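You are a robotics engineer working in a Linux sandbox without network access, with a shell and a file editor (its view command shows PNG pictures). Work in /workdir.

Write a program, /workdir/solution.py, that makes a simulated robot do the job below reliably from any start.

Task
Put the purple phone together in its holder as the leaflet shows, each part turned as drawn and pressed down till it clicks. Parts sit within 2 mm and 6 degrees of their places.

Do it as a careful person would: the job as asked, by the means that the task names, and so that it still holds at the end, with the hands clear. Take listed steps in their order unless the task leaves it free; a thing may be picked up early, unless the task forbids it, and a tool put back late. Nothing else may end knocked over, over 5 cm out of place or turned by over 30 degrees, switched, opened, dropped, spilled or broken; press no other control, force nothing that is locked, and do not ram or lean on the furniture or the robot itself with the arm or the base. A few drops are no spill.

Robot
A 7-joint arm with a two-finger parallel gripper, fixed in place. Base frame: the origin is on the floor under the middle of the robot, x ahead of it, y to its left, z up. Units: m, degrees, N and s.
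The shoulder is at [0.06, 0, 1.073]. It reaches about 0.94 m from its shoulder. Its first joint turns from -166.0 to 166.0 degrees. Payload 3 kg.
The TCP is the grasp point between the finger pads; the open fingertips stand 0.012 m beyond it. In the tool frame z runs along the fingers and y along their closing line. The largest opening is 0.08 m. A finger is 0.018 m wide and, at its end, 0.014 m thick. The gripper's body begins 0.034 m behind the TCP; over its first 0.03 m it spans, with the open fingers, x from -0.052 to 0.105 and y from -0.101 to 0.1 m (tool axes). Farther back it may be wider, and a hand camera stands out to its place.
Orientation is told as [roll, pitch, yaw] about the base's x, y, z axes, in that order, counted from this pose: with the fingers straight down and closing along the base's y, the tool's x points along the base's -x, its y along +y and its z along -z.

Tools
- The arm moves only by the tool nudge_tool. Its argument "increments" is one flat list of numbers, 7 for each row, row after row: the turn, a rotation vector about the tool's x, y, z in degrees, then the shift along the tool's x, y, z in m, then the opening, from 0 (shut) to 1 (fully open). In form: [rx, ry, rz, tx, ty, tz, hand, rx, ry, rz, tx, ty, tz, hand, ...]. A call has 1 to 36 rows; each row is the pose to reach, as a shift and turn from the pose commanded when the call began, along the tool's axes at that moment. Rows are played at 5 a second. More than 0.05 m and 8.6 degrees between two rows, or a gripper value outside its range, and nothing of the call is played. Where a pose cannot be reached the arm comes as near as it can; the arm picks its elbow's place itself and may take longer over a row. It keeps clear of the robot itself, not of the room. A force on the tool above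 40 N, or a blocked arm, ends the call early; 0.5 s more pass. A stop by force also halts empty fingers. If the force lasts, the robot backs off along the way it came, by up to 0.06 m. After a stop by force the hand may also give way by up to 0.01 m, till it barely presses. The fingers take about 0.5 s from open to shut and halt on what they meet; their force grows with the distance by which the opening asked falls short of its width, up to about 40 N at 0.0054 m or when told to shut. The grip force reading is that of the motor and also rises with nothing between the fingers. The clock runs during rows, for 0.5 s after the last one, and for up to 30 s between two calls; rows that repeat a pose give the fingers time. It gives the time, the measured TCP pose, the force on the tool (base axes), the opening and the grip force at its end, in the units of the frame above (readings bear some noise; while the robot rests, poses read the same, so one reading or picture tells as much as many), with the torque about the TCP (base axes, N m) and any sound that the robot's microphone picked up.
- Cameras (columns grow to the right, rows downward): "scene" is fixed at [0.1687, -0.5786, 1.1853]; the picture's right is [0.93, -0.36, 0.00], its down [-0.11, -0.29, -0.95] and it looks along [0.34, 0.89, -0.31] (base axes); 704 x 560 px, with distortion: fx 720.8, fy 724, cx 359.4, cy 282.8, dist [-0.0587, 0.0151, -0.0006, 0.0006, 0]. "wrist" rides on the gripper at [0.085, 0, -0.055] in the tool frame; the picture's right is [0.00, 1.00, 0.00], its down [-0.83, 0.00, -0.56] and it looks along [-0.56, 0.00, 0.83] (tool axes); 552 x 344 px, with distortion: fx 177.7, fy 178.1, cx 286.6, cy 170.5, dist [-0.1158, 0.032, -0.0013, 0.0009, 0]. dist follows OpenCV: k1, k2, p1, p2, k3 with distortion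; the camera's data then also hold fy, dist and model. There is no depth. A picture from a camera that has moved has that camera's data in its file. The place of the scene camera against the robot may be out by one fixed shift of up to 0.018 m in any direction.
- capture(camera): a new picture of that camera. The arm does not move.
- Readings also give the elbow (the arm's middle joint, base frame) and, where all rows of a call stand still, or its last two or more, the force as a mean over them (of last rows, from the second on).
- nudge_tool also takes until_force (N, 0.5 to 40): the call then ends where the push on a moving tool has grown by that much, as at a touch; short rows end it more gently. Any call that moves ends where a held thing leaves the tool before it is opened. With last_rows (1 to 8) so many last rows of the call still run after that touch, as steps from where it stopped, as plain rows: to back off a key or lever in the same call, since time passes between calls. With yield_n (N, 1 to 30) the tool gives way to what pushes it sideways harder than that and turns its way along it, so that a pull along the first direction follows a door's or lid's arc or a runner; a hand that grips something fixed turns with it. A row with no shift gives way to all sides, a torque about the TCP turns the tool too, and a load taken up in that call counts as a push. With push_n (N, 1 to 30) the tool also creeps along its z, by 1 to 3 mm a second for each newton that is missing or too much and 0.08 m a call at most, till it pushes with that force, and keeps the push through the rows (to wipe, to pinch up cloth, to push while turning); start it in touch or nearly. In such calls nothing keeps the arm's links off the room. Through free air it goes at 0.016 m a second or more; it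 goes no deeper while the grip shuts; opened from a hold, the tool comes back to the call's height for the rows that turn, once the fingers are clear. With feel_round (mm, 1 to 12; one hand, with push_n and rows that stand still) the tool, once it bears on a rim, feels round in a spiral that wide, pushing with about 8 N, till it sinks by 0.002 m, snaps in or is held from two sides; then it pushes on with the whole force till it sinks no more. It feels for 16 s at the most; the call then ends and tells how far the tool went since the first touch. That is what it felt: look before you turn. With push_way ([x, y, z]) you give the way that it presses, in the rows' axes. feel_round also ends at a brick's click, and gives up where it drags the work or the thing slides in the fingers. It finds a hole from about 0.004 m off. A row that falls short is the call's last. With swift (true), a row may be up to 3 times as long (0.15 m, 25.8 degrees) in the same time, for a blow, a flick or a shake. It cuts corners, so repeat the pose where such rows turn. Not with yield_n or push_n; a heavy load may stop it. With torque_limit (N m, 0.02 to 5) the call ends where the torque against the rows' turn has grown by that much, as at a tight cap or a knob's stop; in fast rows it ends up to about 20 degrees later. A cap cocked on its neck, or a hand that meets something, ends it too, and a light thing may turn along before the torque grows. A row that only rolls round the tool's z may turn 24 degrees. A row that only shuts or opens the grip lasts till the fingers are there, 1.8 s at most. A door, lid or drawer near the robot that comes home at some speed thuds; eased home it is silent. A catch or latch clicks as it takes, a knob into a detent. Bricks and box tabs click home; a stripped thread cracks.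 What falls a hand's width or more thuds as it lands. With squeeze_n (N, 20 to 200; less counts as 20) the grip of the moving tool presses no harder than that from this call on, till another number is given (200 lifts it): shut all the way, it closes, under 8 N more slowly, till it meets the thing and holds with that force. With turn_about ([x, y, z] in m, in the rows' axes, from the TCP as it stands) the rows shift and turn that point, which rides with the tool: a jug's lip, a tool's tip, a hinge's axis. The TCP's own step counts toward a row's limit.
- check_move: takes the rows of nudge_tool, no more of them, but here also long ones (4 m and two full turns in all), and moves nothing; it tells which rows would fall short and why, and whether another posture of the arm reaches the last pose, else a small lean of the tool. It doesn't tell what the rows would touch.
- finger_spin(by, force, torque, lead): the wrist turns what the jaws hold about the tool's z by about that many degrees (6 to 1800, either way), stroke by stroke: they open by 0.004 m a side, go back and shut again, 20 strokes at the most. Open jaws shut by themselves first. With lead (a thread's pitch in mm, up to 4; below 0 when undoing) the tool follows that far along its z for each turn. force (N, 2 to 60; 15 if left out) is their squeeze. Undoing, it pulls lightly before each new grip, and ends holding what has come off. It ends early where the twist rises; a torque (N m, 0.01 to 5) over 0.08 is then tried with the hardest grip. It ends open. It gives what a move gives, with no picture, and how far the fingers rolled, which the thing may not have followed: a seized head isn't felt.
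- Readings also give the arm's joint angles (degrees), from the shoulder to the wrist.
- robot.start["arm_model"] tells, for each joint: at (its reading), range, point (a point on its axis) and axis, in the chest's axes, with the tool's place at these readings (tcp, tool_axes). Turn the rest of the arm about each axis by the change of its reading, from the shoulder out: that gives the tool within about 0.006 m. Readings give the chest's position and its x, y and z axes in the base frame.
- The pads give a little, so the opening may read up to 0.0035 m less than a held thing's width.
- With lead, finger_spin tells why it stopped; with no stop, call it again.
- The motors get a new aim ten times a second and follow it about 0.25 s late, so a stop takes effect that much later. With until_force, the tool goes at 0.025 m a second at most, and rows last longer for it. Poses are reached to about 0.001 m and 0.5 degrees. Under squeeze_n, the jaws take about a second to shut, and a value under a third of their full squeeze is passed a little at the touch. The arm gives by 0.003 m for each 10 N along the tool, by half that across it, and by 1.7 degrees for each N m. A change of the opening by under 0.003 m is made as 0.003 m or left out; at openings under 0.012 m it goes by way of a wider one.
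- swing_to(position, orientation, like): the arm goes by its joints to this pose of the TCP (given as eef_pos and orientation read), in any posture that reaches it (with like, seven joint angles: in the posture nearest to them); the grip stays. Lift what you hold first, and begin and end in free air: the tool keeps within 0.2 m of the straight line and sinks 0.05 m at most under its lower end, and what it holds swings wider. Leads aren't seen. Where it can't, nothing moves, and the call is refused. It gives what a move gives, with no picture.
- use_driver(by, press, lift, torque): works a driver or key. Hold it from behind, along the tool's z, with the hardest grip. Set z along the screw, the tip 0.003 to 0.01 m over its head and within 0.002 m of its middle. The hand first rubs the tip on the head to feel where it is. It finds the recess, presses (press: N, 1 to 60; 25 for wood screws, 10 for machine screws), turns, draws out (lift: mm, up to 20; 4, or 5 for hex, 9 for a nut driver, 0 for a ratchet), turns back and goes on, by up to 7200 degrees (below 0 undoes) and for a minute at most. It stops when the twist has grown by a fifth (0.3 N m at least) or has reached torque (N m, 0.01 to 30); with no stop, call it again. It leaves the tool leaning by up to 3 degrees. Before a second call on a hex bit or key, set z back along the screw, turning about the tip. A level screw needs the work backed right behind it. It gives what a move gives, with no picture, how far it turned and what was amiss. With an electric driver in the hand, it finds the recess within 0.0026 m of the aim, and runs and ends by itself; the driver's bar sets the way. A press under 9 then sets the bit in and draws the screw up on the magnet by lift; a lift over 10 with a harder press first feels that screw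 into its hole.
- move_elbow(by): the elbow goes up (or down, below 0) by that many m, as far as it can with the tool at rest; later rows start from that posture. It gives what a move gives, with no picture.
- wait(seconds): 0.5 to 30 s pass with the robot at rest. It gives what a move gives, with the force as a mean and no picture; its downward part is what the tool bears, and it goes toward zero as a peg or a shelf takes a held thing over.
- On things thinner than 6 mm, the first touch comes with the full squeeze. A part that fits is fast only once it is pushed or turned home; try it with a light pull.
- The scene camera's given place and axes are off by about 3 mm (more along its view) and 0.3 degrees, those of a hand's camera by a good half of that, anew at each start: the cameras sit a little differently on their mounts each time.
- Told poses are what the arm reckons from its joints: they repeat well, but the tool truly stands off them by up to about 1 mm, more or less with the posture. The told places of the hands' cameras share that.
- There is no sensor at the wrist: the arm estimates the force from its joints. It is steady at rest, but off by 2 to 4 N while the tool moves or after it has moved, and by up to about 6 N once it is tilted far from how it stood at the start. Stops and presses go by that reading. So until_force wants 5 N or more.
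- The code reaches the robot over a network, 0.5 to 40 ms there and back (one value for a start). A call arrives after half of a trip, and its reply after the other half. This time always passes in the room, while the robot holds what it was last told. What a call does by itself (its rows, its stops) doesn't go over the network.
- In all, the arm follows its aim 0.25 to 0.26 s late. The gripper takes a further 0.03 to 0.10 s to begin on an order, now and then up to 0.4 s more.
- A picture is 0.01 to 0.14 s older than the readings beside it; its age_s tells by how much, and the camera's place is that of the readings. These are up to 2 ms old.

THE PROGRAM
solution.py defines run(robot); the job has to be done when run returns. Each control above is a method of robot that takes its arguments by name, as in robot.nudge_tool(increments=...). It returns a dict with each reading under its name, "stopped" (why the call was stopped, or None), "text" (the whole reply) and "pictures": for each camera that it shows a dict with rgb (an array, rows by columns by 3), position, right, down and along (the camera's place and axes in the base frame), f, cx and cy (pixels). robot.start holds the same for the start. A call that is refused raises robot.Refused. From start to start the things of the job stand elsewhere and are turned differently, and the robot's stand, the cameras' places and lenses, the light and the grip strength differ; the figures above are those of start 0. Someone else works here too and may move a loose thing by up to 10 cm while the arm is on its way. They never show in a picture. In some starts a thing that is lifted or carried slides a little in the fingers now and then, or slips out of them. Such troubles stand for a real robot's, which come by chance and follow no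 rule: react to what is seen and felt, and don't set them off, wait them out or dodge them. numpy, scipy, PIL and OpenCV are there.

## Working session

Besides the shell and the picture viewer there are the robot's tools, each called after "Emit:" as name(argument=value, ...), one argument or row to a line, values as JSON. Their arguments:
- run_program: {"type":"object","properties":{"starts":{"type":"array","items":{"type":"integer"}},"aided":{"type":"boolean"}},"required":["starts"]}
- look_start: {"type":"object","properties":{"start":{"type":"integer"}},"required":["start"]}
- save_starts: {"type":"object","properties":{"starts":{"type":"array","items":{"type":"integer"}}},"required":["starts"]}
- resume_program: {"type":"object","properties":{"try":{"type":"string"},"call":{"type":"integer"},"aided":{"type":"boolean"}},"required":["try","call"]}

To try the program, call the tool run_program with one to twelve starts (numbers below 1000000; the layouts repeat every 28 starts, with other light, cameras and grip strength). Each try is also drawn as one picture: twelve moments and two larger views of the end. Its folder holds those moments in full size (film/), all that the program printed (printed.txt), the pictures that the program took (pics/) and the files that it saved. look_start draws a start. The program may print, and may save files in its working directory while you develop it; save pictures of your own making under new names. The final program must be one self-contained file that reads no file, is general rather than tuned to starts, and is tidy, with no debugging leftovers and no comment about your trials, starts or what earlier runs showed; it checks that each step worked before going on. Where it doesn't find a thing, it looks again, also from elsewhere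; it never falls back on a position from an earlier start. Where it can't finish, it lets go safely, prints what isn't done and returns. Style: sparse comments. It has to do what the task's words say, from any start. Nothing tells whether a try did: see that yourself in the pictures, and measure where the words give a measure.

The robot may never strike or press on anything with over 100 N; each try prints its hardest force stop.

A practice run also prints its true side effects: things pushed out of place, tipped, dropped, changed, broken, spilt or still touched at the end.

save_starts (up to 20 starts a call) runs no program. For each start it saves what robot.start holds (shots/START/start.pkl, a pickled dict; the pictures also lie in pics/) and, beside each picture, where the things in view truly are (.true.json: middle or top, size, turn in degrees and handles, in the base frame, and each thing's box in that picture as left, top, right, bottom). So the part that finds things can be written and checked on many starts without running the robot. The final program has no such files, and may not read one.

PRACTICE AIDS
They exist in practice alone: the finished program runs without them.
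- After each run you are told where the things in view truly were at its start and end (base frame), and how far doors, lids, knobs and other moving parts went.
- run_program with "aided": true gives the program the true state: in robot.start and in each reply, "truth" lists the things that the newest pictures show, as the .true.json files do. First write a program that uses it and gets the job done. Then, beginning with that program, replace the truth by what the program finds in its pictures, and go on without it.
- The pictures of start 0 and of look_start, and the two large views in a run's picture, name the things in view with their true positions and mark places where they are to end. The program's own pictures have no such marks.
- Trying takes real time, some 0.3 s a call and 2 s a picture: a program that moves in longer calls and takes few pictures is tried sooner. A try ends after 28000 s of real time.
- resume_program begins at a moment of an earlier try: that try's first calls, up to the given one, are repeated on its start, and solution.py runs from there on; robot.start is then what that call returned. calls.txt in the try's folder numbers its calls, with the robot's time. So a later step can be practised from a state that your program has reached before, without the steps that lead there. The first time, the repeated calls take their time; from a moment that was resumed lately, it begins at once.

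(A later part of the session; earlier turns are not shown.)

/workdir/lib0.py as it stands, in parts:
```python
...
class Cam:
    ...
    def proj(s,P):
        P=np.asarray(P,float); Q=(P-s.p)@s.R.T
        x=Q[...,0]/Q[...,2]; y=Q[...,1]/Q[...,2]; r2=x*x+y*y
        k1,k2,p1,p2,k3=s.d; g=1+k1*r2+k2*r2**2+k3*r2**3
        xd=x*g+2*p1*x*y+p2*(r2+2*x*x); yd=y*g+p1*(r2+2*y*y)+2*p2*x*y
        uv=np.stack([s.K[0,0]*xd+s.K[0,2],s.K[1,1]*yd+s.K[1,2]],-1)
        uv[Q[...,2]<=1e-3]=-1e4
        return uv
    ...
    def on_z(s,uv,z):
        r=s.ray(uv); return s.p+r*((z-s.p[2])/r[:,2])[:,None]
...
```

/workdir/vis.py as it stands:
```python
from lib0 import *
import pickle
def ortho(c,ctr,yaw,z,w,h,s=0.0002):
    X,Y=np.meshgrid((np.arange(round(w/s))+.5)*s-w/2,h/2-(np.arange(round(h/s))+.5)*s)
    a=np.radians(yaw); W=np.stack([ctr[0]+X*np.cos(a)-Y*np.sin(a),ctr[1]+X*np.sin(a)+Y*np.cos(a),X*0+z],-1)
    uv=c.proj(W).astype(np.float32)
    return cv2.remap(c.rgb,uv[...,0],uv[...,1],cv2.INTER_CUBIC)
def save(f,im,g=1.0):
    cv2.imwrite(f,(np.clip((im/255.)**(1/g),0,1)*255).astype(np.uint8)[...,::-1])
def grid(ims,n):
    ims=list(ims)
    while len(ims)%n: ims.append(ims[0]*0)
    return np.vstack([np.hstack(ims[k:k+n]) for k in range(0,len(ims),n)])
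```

View /workdir/tmp/a.png

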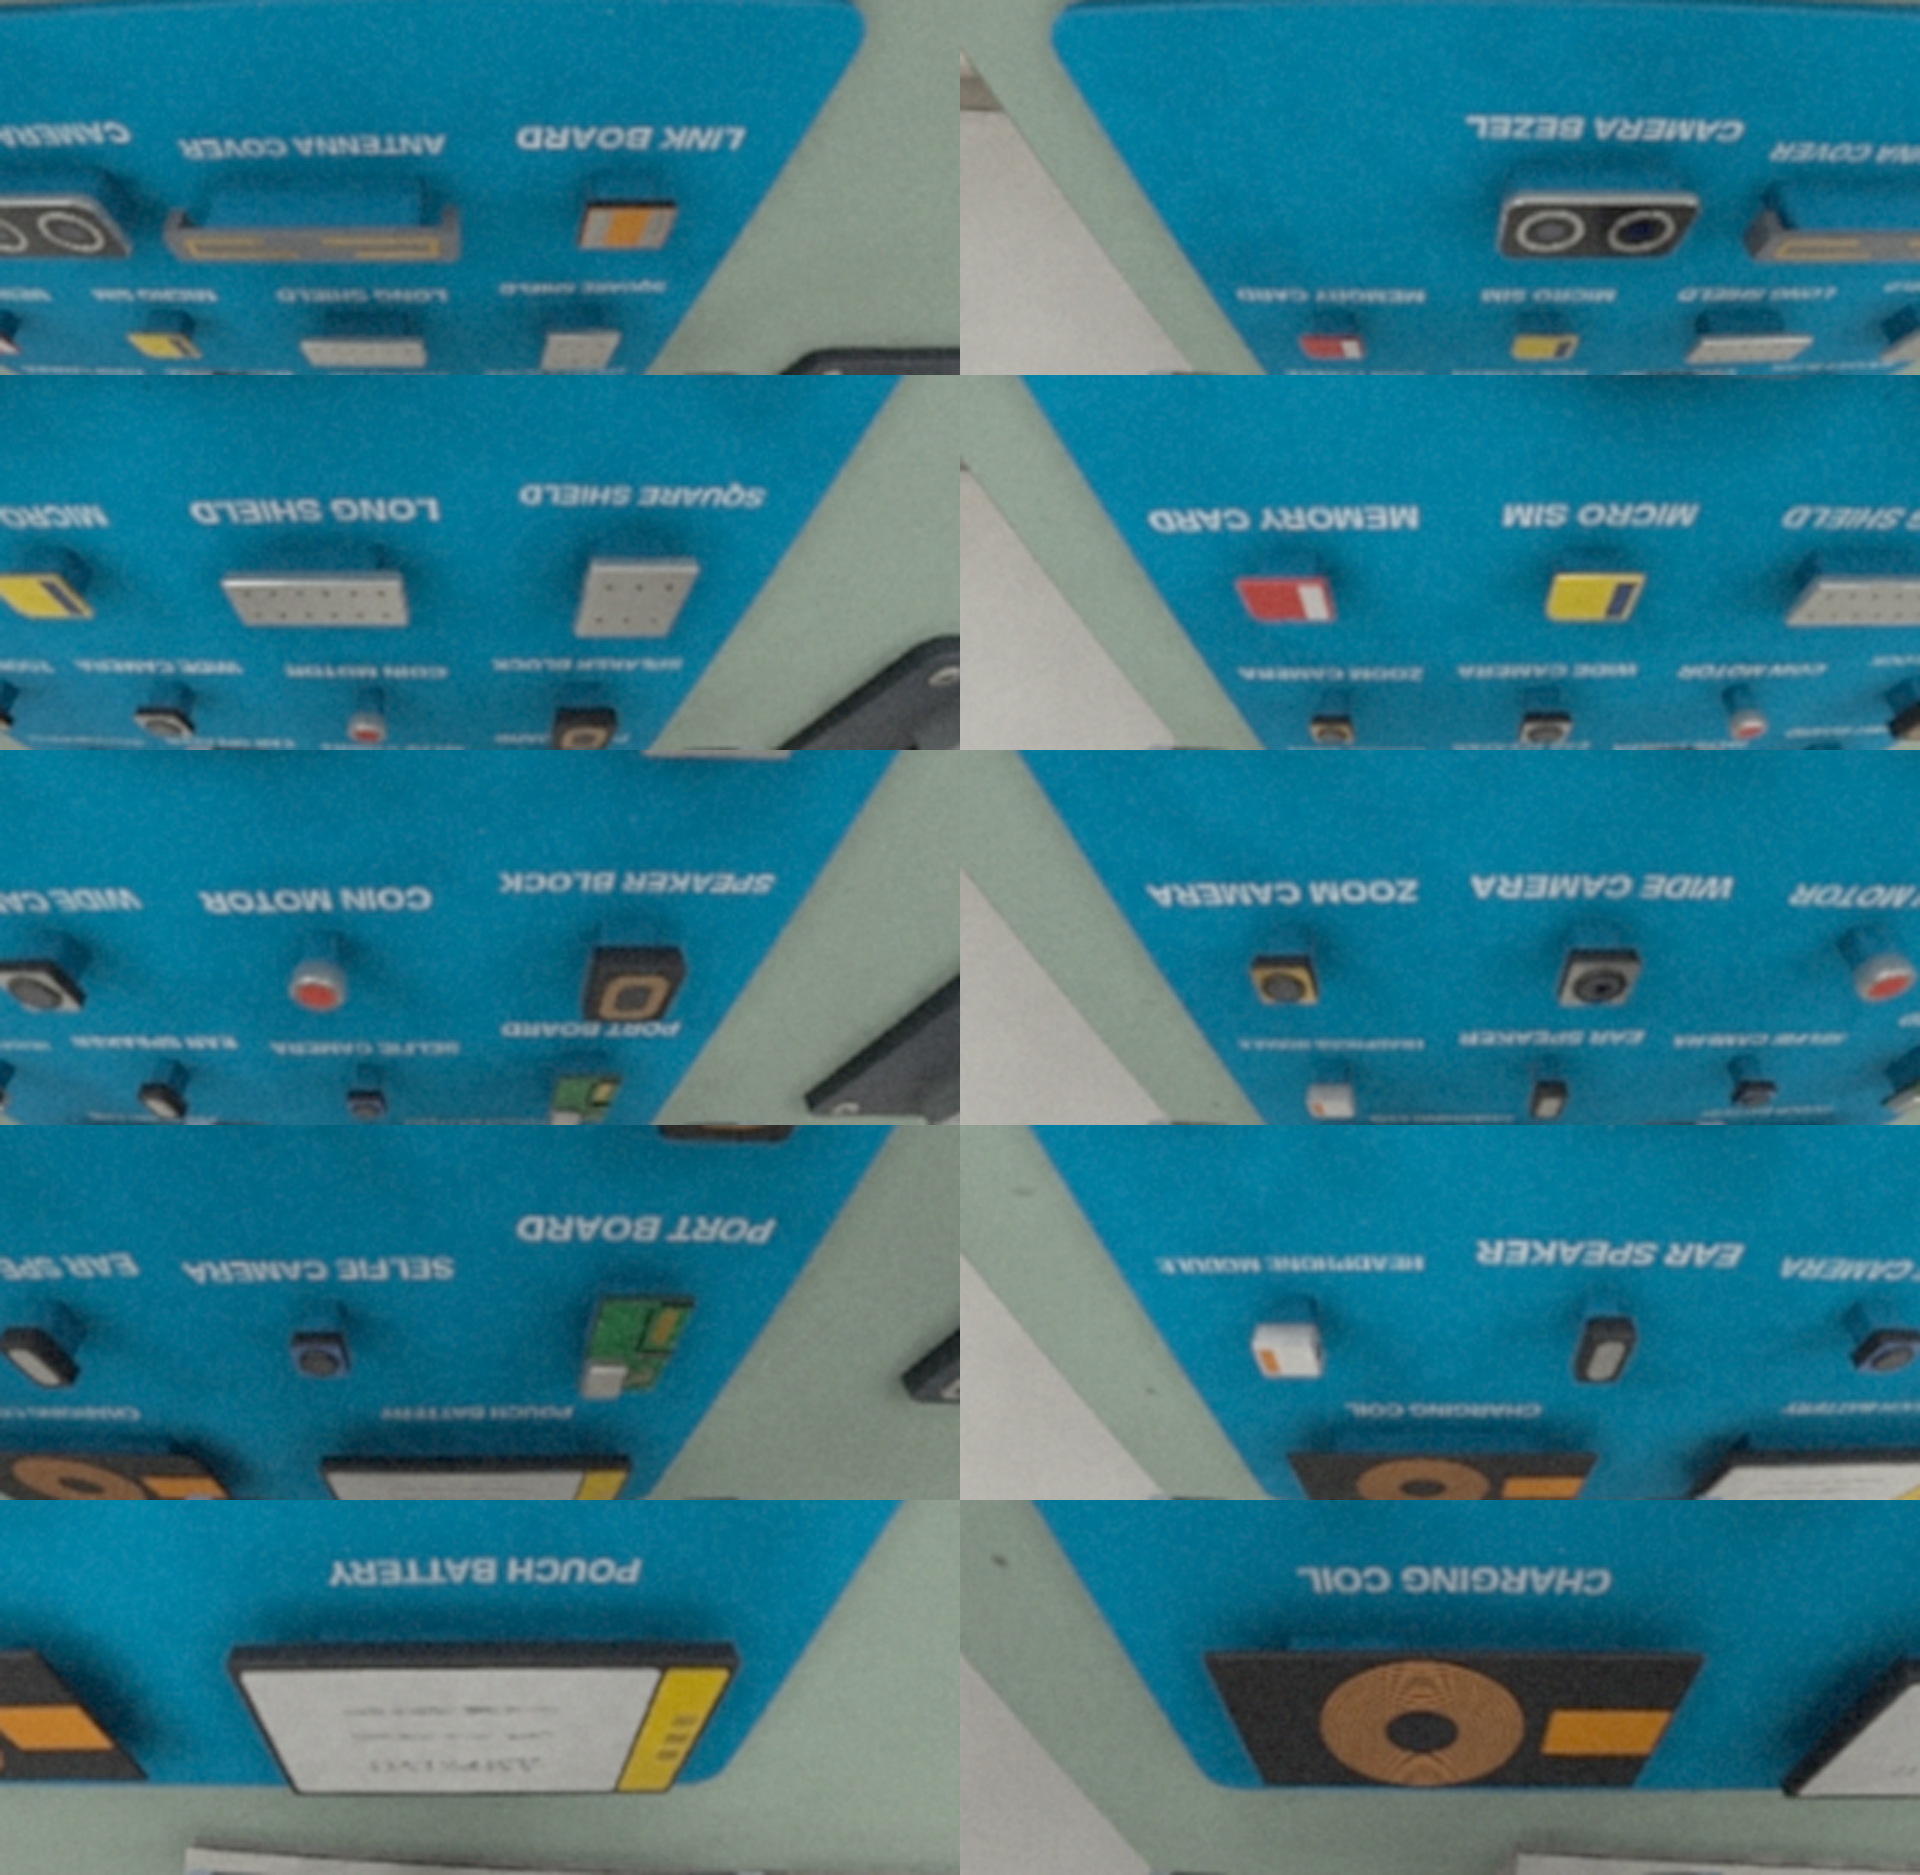

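```bash
cd /workdir; python3 -c "
from vis import *
P=pickle.load(open('runs/006_start1/ex4.pkl','rb'))
def big(i,x0=60,x1=510,y0=20,y1=215,f=4): return cv2.resize(P[i][1]['rgb'][::-1,::-1][344-y1:344-y0,552-x1:552-x0],None,fx=f,fy=f,interpolation=cv2.INTER_CUBIC)
save('tmp/a.png',np.vstack([big(i,60,510,85,215,4) for i in (37,52)]+[big(55,60,510,115,215,4)]),1.5)
"
```

```text
(no output)
```

View /workdir/tmp/a.png

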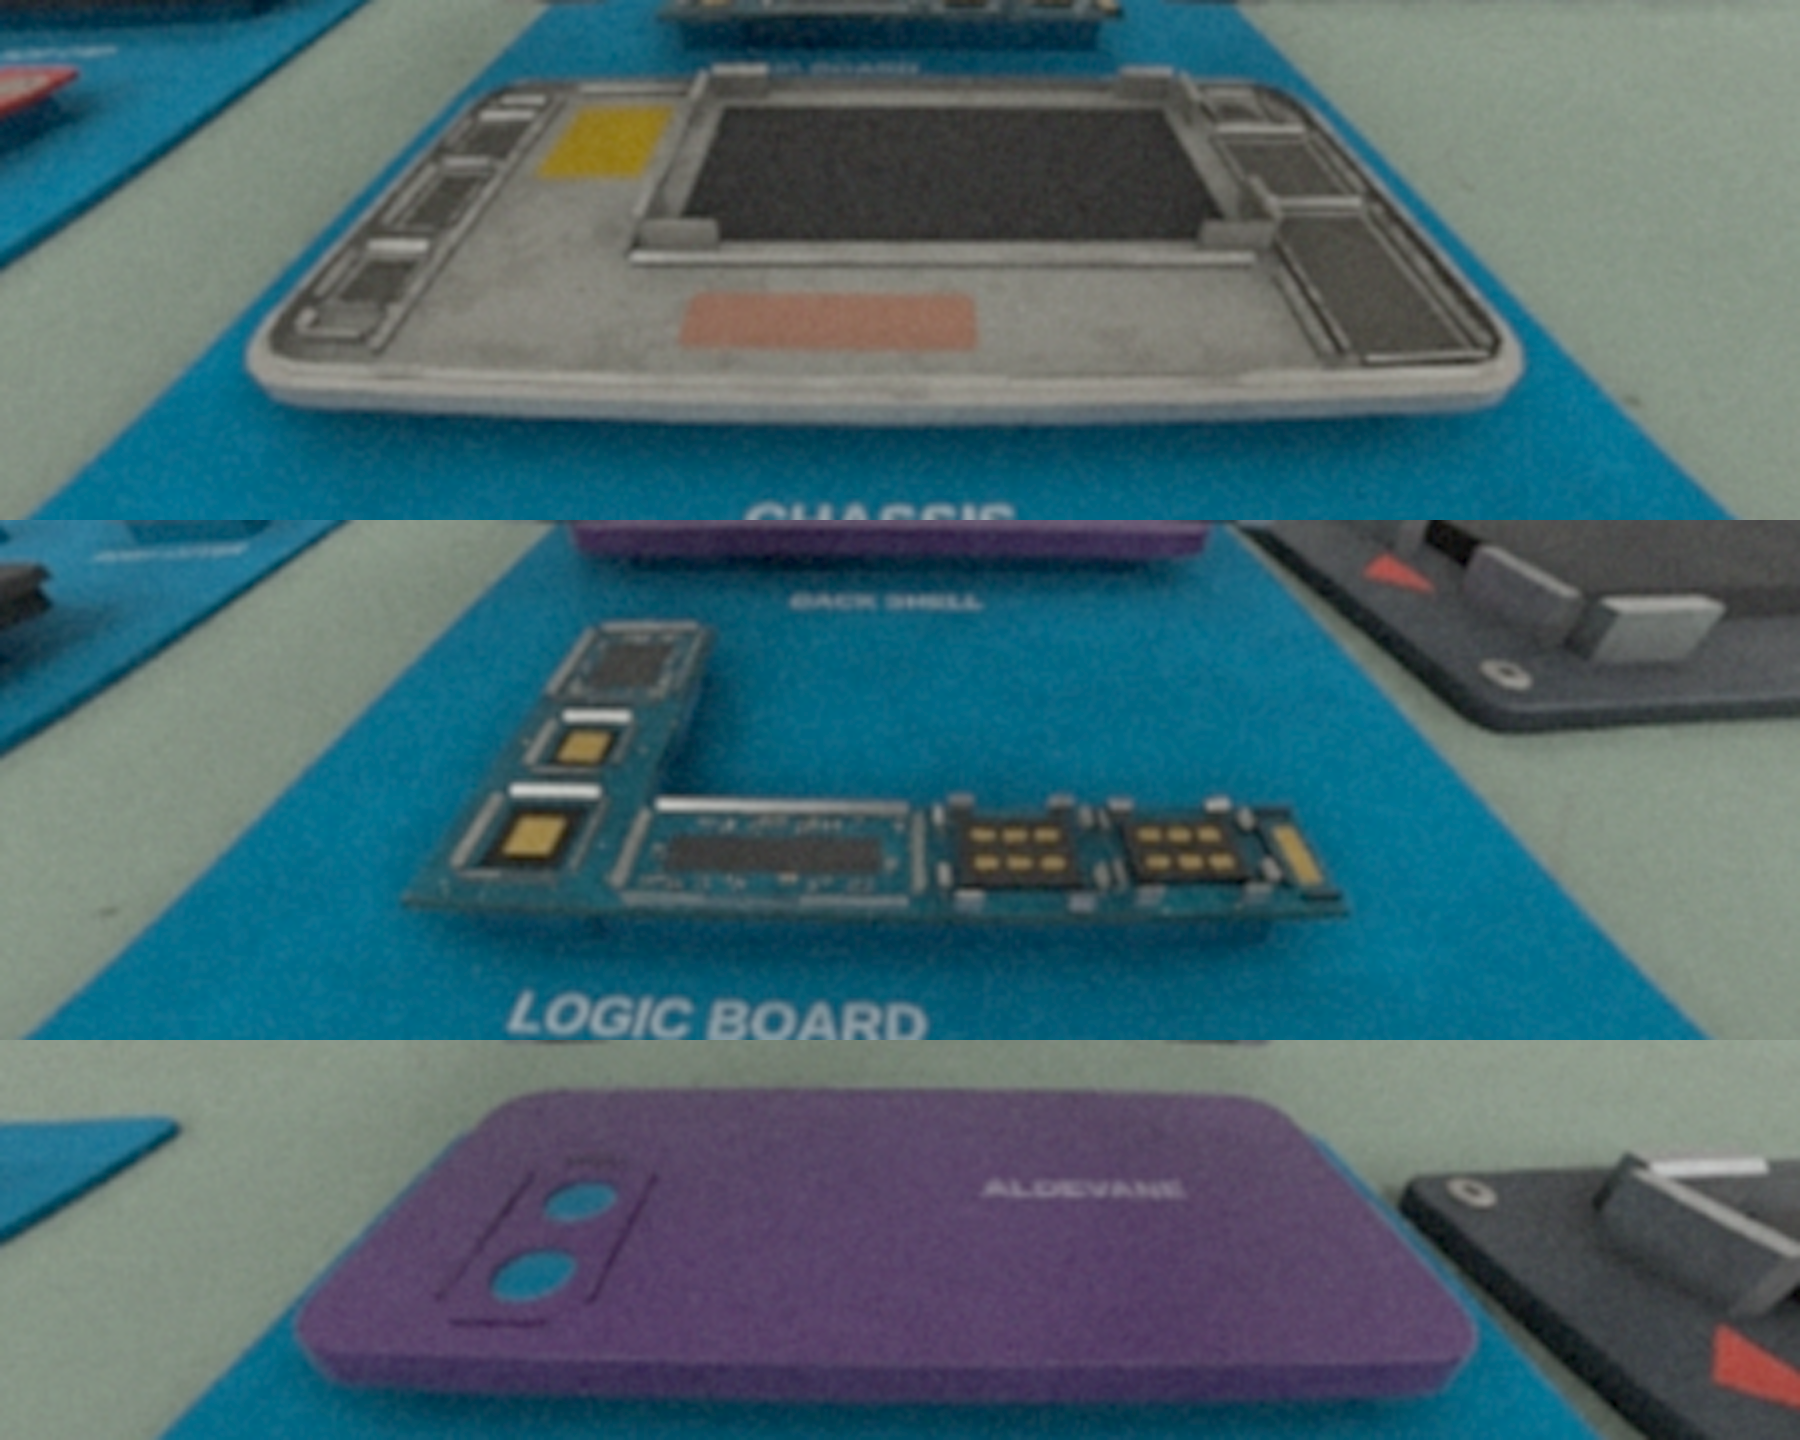

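```bash
cd /workdir; cat > ba.py <<'EOF'
from vis import *
from scipy.optimize import least_squares
from scipy.sparse import lil_matrix
import sys,copy
P=pickle.load(open('runs/006_start1/ex4.pkl','rb'))+pickle.load(open('runs/005_start1/ex3.pkl','rb'))
C0=[Cam(p[1]) for p in P]
for c in C0: c.g=cv2.GaussianBlur(c.rgb.astype(np.float32),(0,0),0.5)
def cams(he,d):
    out=[]
    for c,e in zip(C0,d):
        k=copy.copy(c); k.p=c.p+c.R.T@he[:3]+e[:3]; k.R=Rot.from_rotvec(he[3:6]).as_matrix()@c.R@Rot.from_rotvec(e[3:]).as_matrix(); out.append(k)
    return out
s=0.0003
def patch(c,X,h):
    g=np.arange(-h,h+1)*s; x,y=np.meshgrid(g,g)
    W=np.stack([X[0]+x,X[1]+y,x*0+X[2]],-1); uv=c.proj(W).astype(np.float32)
    return cv2.remap(c.g,uv[...,0],uv[...,1],cv2.INTER_LINEAR)
def vis(c,X):
    uv=c.proj(X[None])[0]; d=X-c.p; r=np.linalg.norm(d)
    return 25<uv[0]<527 and 20<uv[1]<200 and r<0.16 and -d[2]/r>0.5 and d@c.R[2]/r>0.55
def match(t,im):
    m=cv2.matchTemplate(im,t,cv2.TM_CCOEFF_NORMED); _,v,_,(x,y)=cv2.minMaxLoc(m)
    if not(0<x<m.shape[1]-1 and 0<y<m.shape[0]-1): return None
    q=m[y-1:y+2,x-1:x+2]; g=np.array([q[1,2]-q[1,0],q[2,1]-q[0,1]])/2
    H=np.array([[q[1,2]-2*q[1,1]+q[1,0],(q[2,2]+q[0,0]-q[0,2]-q[2,0])/4],[0,q[2,1]-2*q[1,1]+q[0,1]]]); H[1,0]=H[0,1]
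    if np.linalg.eigvalsh(-H)[0]<0.004: return None
    return v,np.array([x,y])-np.linalg.solve(H,g)-(m.shape[0]-1)/2
if __name__=='__main__':
    he=np.zeros(6); d=np.zeros((len(P),6)); pts=[]
    for i,c in enumerate(C0):
        g=cv2.GaussianBlur(c.rgb,(0,0),1)[...,0]
        f=cv2.goodFeaturesToTrack(g[:200],60,0.05,6)
        if f is None: continue
        for uv in f[:,0]:
            X=c.on_z(uv,0.743)[0]
            if not vis(c,X): continue
            t=patch(c,X,10).reshape(-1,3); dark=t[t[:,0]<np.percentile(t[:,0],30)].mean(0)
            z=0.743 if (dark[0]<40 and dark[2]>100 and t[:,2].min()>90) else 0.7535
            X=c.on_z(uv,z)[0]
            if all(np.linalg.norm(X-q)>0.004 for q in pts): pts.append(X)
    pts=np.array(pts); print(len(pts))
    for it in range(4):
        C=cams(he,d); obs=[]; keep=[]
        for X in pts:
            vs=[i for i,c in enumerate(C) if vis(c,X)]
            if len(vs)<4: continue
            r=min(vs,key=lambda i:np.linalg.norm((C[i].p-X)*[1.5,1.5,1])); t=patch(C[r],X,9); o=[]
            for i in vs:
                m=match(t,patch(C[i],X,9+(10 if it==0 else 5)))
                if m and m[0]>0.85: o.append((i,len(keep),*C[i].proj((X+np.r_[m[1]*s,0])[None])[0]))
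            if len(o)>=4: obs+=o; keep.append(X)
        obs=np.array(obs); pts=np.array(keep); ci=obs[:,0].astype(int); pi=obs[:,1].astype(int); n=len(P)
        def res(v):
            dd=v[6:6+6*n].reshape(n,6)*1e-3; X=v[6+6*n:].reshape(-1,3)*1e-3; Cs=cams(v[:6]*1e-3,dd); r=np.zeros((len(obs),2))
            for i in range(n): m=ci==i; r[m]=Cs[i].proj(X[pi[m]])-obs[m,2:]
            return np.r_[r.ravel()/0.2,(dd/[2e-4,2e-4,2e-4,1e-3,1e-3,1e-3]).ravel()]
        S=lil_matrix((2*len(obs)+6*n,6+6*n+3*len(pts)),dtype=int)
        for k in range(len(obs)):
            S[2*k:2*k+2,:6]=1; S[2*k:2*k+2,6+6*ci[k]:12+6*ci[k]]=1; S[2*k:2*k+2,6+6*n+3*pi[k]:9+6*n+3*pi[k]]=1
        for k in range(6*n): S[2*len(obs)+k,6+k]=1
        r=least_squares(res,np.r_[he,d.ravel(),pts.ravel()]*1e3,jac_sparsity=S,loss='soft_l1',x_scale='jac',max_nfev=25)
        v=r.x*1e-3; he=v[:6]; d=v[6:6+6*n].reshape(n,6); pts=v[6+6*n:].reshape(-1,3)
        print(len(pts),len(obs),np.median(np.abs(r.fun[:2*len(obs)]))*0.2,he[:3]*1e3,np.degrees(he[3:]),d.std(0)*1e3,flush=True)
    pickle.dump((he,d,pts),open('ba.pkl','wb'))
    m=pts[:,2]<0.746
    for sel in (pts[:,1]<0.2,pts[:,1]>0.42): print(np.percentile(pts[m&sel,2],[10,50,90]))
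    np.set_printoptions(precision=2,suppress=True); print(d[:57]*1e3)
EOF
time python3 ba.py
```

```text
842
398 2846 0.09092524426323223 [-0.00951846  0.09257785 -0.22727128] [0.05114468 0.00341649 0.06798867] [0.48695674 0.64511595 0.45185882 2.47573186 1.58595025 3.11002857]
356 2985 0.0655709125330759 [-0.87748126  2.67973416 -0.71852838] [ 0.20299606 -0.03115501  0.12407826] [0.43056166 0.36260677 0.22272182 0.87951489 0.56516387 2.14724345]
346 3336 0.06575487298428584 [-0.87477344  2.77070846 -0.57900727] [ 0.20607967 -0.03319398  0.13202133] [0.45725691 0.40602711 0.18043797 0.8076679  0.66469247 1.87460241]
345 3356 0.06596454828456899 [-0.87902037  2.75498058 -0.55658914] [ 0.20851712 -0.0370911   0.13168634] [0.45210197 0.38884406 0.17022135 0.61978559 0.62682565 1.83900965]
[0.74255856 0.7427758  0.74295067]
[0.7423291  0.74295727 0.74300986]
[[  0.18  -0.07   0.06   1.97   1.66   0.99]
 [  0.08   0.02   0.05   0.26   0.62  -0.22]
 [  0.13   0.     0.08  -0.01   0.28  -0.1 ]
 [  0.06   0.02   0.01   0.57   0.85   1.07]
 [ -0.11  -0.23  -0.18   1.08  -0.69   0.65]
 [ -0.19  -0.21  -0.27   0.9   -0.78  -0.21]
 [  4.35   0.09  -0.12  -0.17   1.4    0.34]
 [ -0.05  -0.2    0.02   0.57  -0.1   -0.31]
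 [ -0.25  -0.07  -0.04   0.46  -0.64   0.45]
 [  0.02   0.08   0.05   0.05   0.35  -0.23]
 [  0.12   0.19   0.49   0.04   0.51  -1.23]
 [  0.13  -0.03   0.08  -0.47   0.63  -0.09]
 [  0.09   0.16   0.19  -0.17   0.42  -0.35]
 [ -0.03   0.02  -0.11   0.02   1.1   -0.25]
 [  0.17   0.04   0.01  -0.22   0.77  -0.37]
 [ -0.06  -0.29  -0.18  -0.24   0.76  -0.07]
 [ -0.08   0.     0.07  -0.56   1.34  -0.94]
 [  0.09  -0.15   0.05   0.26  -0.95  -0.79]
 [ -0.04   0.02   0.08  -0.06  -0.46   0.09]
 [ -0.03  -0.07  -0.27   0.47  -0.99  -0.31]
 [  0.17  -0.17   0.06   0.54  -0.18  -0.06]
 [ -0.04  -0.04  -0.25   0.89  -0.37   0.81]
 [  0.25  -0.49  -0.11   0.6    0.74   0.78]
 [ -0.26   0.24   0.04   0.73  -0.11   0.33]
 [ -0.05   0.04  -0.09  -0.07   0.05  -0.44]
 [ -0.04   0.1   -0.1   -0.22   0.11  -0.53]
 [ -0.04   0.08  -0.08  -0.19   0.08  -0.48]
 [ -0.06   0.18   0.04  -0.51  -0.14  -0.41]
 [ -0.07   0.21   0.02  -0.55  -0.13  -0.35]
 [ -0.07   0.19   0.02  -0.53  -0.16  -0.56]
 [  0.13   0.11   0.18  -0.14   0.63   0.49]
 [  0.04   0.02   0.4   -0.47   0.4    0.16]
 [  0.21   0.27   0.35  -0.71   0.51  -1.34]
 [ -0.02  -0.     0.28   0.07   0.63  -0.02]
 [ -0.15   0.21   0.16  -0.13   0.99  -0.28]
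 [ -0.23   0.13   0.24   0.29   0.12  -0.31]
 [  0.13   0.04   0.09   0.06   0.25  -0.13]
 [  0.11   0.23   0.22   0.09   0.24  -0.9 ]
 [ -0.23   0.24   0.35  -2.56  -0.3   -0.13]
 [ -0.17   0.09  -0.1    0.04   0.02   0.99]
 [ -0.17  -3.19   0.02   0.21  -0.18  -7.87]
 [  0.04  -1.46  -0.25  -0.29   3.63 -15.07]
 [ -0.07   0.04  -0.02  -1.01   0.1   -0.75]
 [  0.09  -0.05  -0.04   0.06   0.38  -0.26]
 [ -0.06  -0.06  -0.04  -0.09   0.15   0.45]
 [ -0.14   0.06   0.21  -0.85   0.13  -1.22]
 [  0.06   0.11   0.05   0.07   0.    -0.48]
 [ -0.1    0.09  -0.03   0.49  -0.    -0.4 ]
 [ -0.13   0.11   0.09   0.02   1.95  -0.53]
 [ -0.16   0.09   0.11   0.21   0.42  -0.92]
 [ -0.27   0.1    0.12  -0.02   0.75   0.86]
 [ -0.26   0.26   0.25   0.19  -0.21  -1.21]
 [  0.16   0.14   0.02  -0.45   0.1   -1.5 ]
 [  0.22   0.19   0.16   0.37   0.28  -1.02]
 [ -0.21  -0.13  -0.27   0.86   0.14   1.39]
 [  0.06   0.05   0.06  -0.18  -0.15  -1.15]
 [ -0.16   0.1    0.03  -0.03   0.24  -0.2 ]]
real	0m35.145s
user	0m34.993s
sys	0m0.372s
```

```bash
cd /workdir; cat > sweep.py <<'EOF'
from ba import *
he,d,pts=pickle.load(open('ba.pkl','rb'))
bad=(np.abs(d[:,:3]).max(1)>0.0006)|(np.abs(d[:,3:]).max(1)>0.003); d[bad]=0
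C=cams(he,d)
def world(ctr,yaw,z,w,h,s):
    X,Y=np.meshgrid((np.arange(round(w/s))+.5)*s-w/2,h/2-(np.arange(round(h/s))+.5)*s)
    a=np.radians(yaw); return np.stack([ctr[0]+X*np.cos(a)-Y*np.sin(a),ctr[1]+X*np.sin(a)+Y*np.cos(a),X*0+z],-1)
def samp(c,W,minel=0.6,rmax=0.135):
    uv=c.proj(W).astype(np.float32); D=W-c.p; r=np.linalg.norm(D,axis=-1)
    ok=(uv[...,0]>5)&(uv[...,0]<546)&(uv[...,1]>3)&(uv[...,1]<208)&(r<rmax)&(-D[...,2]/r>minel)&(D@c.R[2]/r>0.55)
    return cv2.remap(c.rgb,uv[...,0],uv[...,1],cv2.INTER_CUBIC).astype(np.float32),ok,(-D[...,2]/r)**3/r**2
def fuse(ctr,yaw,z,w,h,s=0.0001,cs=None,**k):
    W=world(ctr,yaw,z,w,h,s); S=0;N=1e-9
    for c in cs or C:
        if np.hypot(*(c.p[:2]-ctr))>0.2: continue
        im,ok,wt=samp(c,W,**k); wt=(wt*ok)**2; S=S+im*wt[...,None]; N=N+wt
    return S/N[...,None]
def ruler(im,w,h,step=5):
    im=(np.clip((im/255.)**(1/1.5),0,1)*255).astype(np.uint8).copy(); s=w*1000/im.shape[1]
    for x in range(-int(w*500//step)*step,int(w*500)+1,step):
        u=int(round((x+w*500)/s-.5))
        for y in range(-int(h*500//step)*step,int(h*500)+1,step):
            v=int(round((h*500-y)/s-.5)); cv2.drawMarker(im,(u,v),(255,0,255),cv2.MARKER_CROSS,5)
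            if x==-int(w*500//step)*step+step and y%10==0: cv2.putText(im,str(y),(2,v+4),0,0.45,(255,255,0))
        if x%10==0: cv2.putText(im,str(x),(u-10,12),0,0.45,(255,255,0))
    return im
def height(ctr,yaw,x,y,w,h,zs=np.arange(0.742,0.762,0.0002),cs=None):
    a=np.radians(yaw); c0=np.array(ctr)+1e-3*np.array([x*np.cos(a)-y*np.sin(a),x*np.sin(a)+y*np.cos(a)]); sc=[]
    vs=[c for c in cs or C if all(samp(c,world(c0,yaw,z,w*1e-3,h*1e-3,0.001))[1].all() for z in (zs[0],zs[-1]))]
    for z in zs:
        W=world(c0,yaw,z,w*1e-3,h*1e-3,0.0003); V=[]
        for c in vs:
            im=samp(c,W)[0]; im=im-im.mean((0,1)); V.append(im.ravel()/np.linalg.norm(im))
        sc.append(np.linalg.norm(np.mean(V,0)))
    k=int(np.clip(np.argmax(sc),1,len(zs)-2)); o=(sc[k-1]-sc[k+1])/2/(sc[k-1]-2*sc[k]+sc[k+1])
    return round((zs[k]+o*(zs[1]-zs[0]))*1e3-751,2),round(sc[k],2),len(vs)
EOF
python3 -c "
from sweep import *
ch=(0.473,0.525); bd=(0.567,0.516)
for n,a in dict(yellow=(-43,14,19,23),pink=(-7,-23,34,12),dark=(-20,0,16,10),p1=(-61,14,12,12),p2=(-61,0,12,16),coin=(55,20,10,10),spk=(55,5,18,18),rim=(20,31,20,5),rim2=(69,0,5,20),batg=(-26,29,10,3),batg2=(40,-13,10,3),fence=(10,-14,20,3),fence2=(-54,0,3,20)).items(): print(n,height(ch,-95,*a))
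for n,a in dict(cam1=(-39,-3,8,8),cam2=(-39,-19,9,9),chip=(-39,17,12,14),sim=(14,-20,11,8),mem=(32,-20,11,8),link=(45,-20,5,9),chip2=(-12,-20,26,8),f=(-39,28,16,3),f2=(-12,-13,24,3)).items(): print(n,height(bd,-95,*a))
a=ruler(fuse(ch,-95,0.7538,0.15,0.076,0.00008),0.15,0.076); b=ruler(fuse(bd,-95,0.7528,0.15,0.066,0.00008),0.15,0.066)
cv2.imwrite('tmp/a.png',np.vstack([a,b])[...,::-1])
"
```

```text
yellow (np.float64(1.85), np.float32(0.99), 8)
pink (np.float64(2.2), np.float32(0.94), 9)
dark (np.float64(1.87), np.float32(0.95), 10)
p1 (np.float64(2.58), np.float32(0.94), 5)
p2 (np.float64(3.37), np.float32(0.91), 7)
coin (np.float64(3.07), np.float32(0.89), 9)
spk (np.float64(2.24), np.float32(0.95), 9)
rim (np.float64(3.47), np.float32(0.9), 12)
rim2 (np.float64(4.01), np.float32(0.94), 9)
batg (np.float64(7.09), np.float32(0.8), 13)
batg2 (np.float64(3.6), np.float32(0.81), 11)
fence (np.float64(2.96), np.float32(0.78), 13)
fence2 (np.float64(3.52), np.float32(0.74), 8)
cam1 (np.float64(1.46), np.float32(0.99), 12)
cam2 (np.float64(1.5), np.float32(0.99), 12)
chip (np.float64(1.55), np.float32(0.96), 12)
sim (np.float64(2.76), np.float32(0.96), 16)
mem (np.float64(2.77), np.float32(0.95), 14)
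link (np.float64(1.75), np.float32(0.93), 13)
chip2 (np.float64(1.61), np.float32(0.93), 15)
f (np.float64(2.44), np.float32(0.96), 15)
f2 (np.float64(1.86), np.float32(0.96), 15)
```

View /workdir/tmp/a.png

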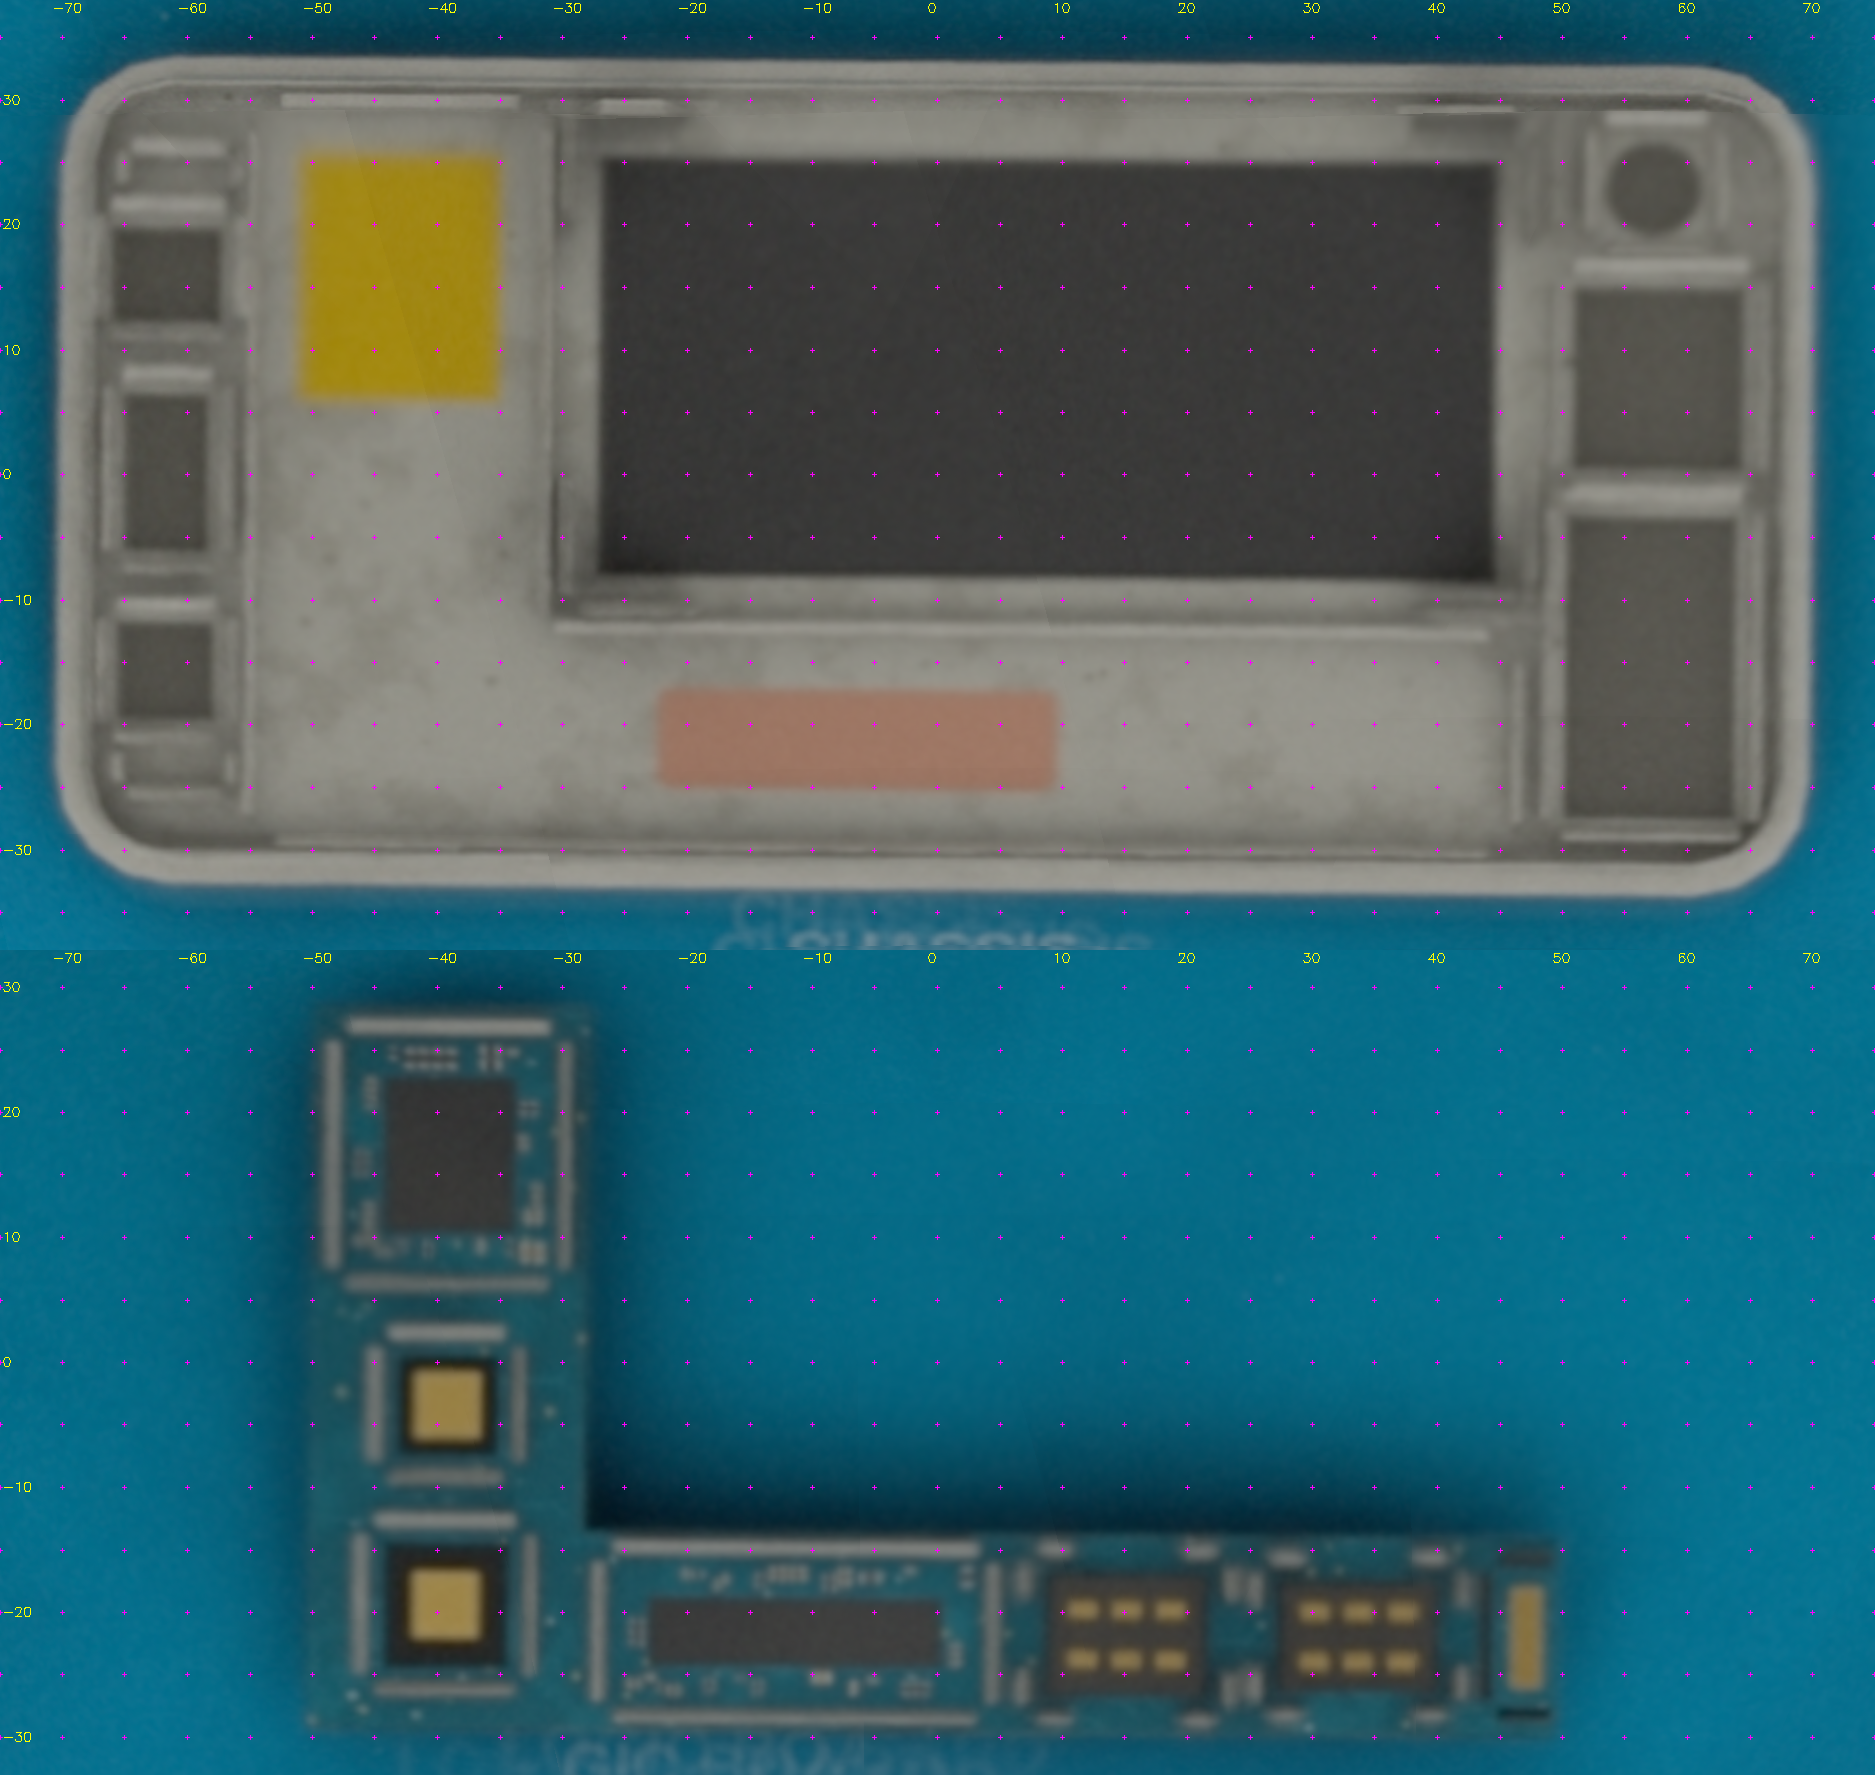

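```bash
cd /workdir; python3 -c "
from sweep import *
ho=(0.636,0.309)
for n,a in dict(tri=(-81,0,16,20),screw=(-84,39,10,10),screw2=(84,39,10,10),pad=(-60,22,8,8),pad2=(60,22,8,8),br=(-62,37,10,4),br2=(-74,20,4,10),text=(0,-44,50,8)).items(): print(n,height(ho,-90,*a))
sh=(0.663,0.507)
for n,a in dict(hole=(-43,-3,12,12),hole2=(-43,-18,12,12),text=(25,0,30,8)).items(): print(n,height(sh,-95.4,*a))
a=ruler(fuse(ho,-90,0.746,0.21,0.12,0.00012,rmax=0.16),0.21,0.12); b=ruler(fuse(sh,-95.4,0.757,0.15,0.076,0.15/1750),0.15,0.076)
cv2.imwrite('tmp/a.png',np.vstack([a,b])[...,::-1])
"
```

```text
tri (np.float64(4.15), np.float32(0.96), 2)
screw (np.float64(-8.02), np.float32(1.0), 1)
screw2 (np.float64(-7.65), np.float32(1.0), 1)
pad (np.float64(2.94), np.float32(0.98), 3)
pad2 (np.float64(-4.72), np.float32(1.0), 2)
br (np.float64(-2.14), np.float32(0.98), 2)
br2 (np.float64(5.89), np.float32(1.0), 2)
text (np.float64(-5.12), np.float32(0.86), 3)
hole (np.float64(5.1), np.float32(0.99), 3)
hole2 (np.float64(4.6), np.float32(0.99), 3)
text (np.float64(5.19), np.float32(0.97), 4)
```

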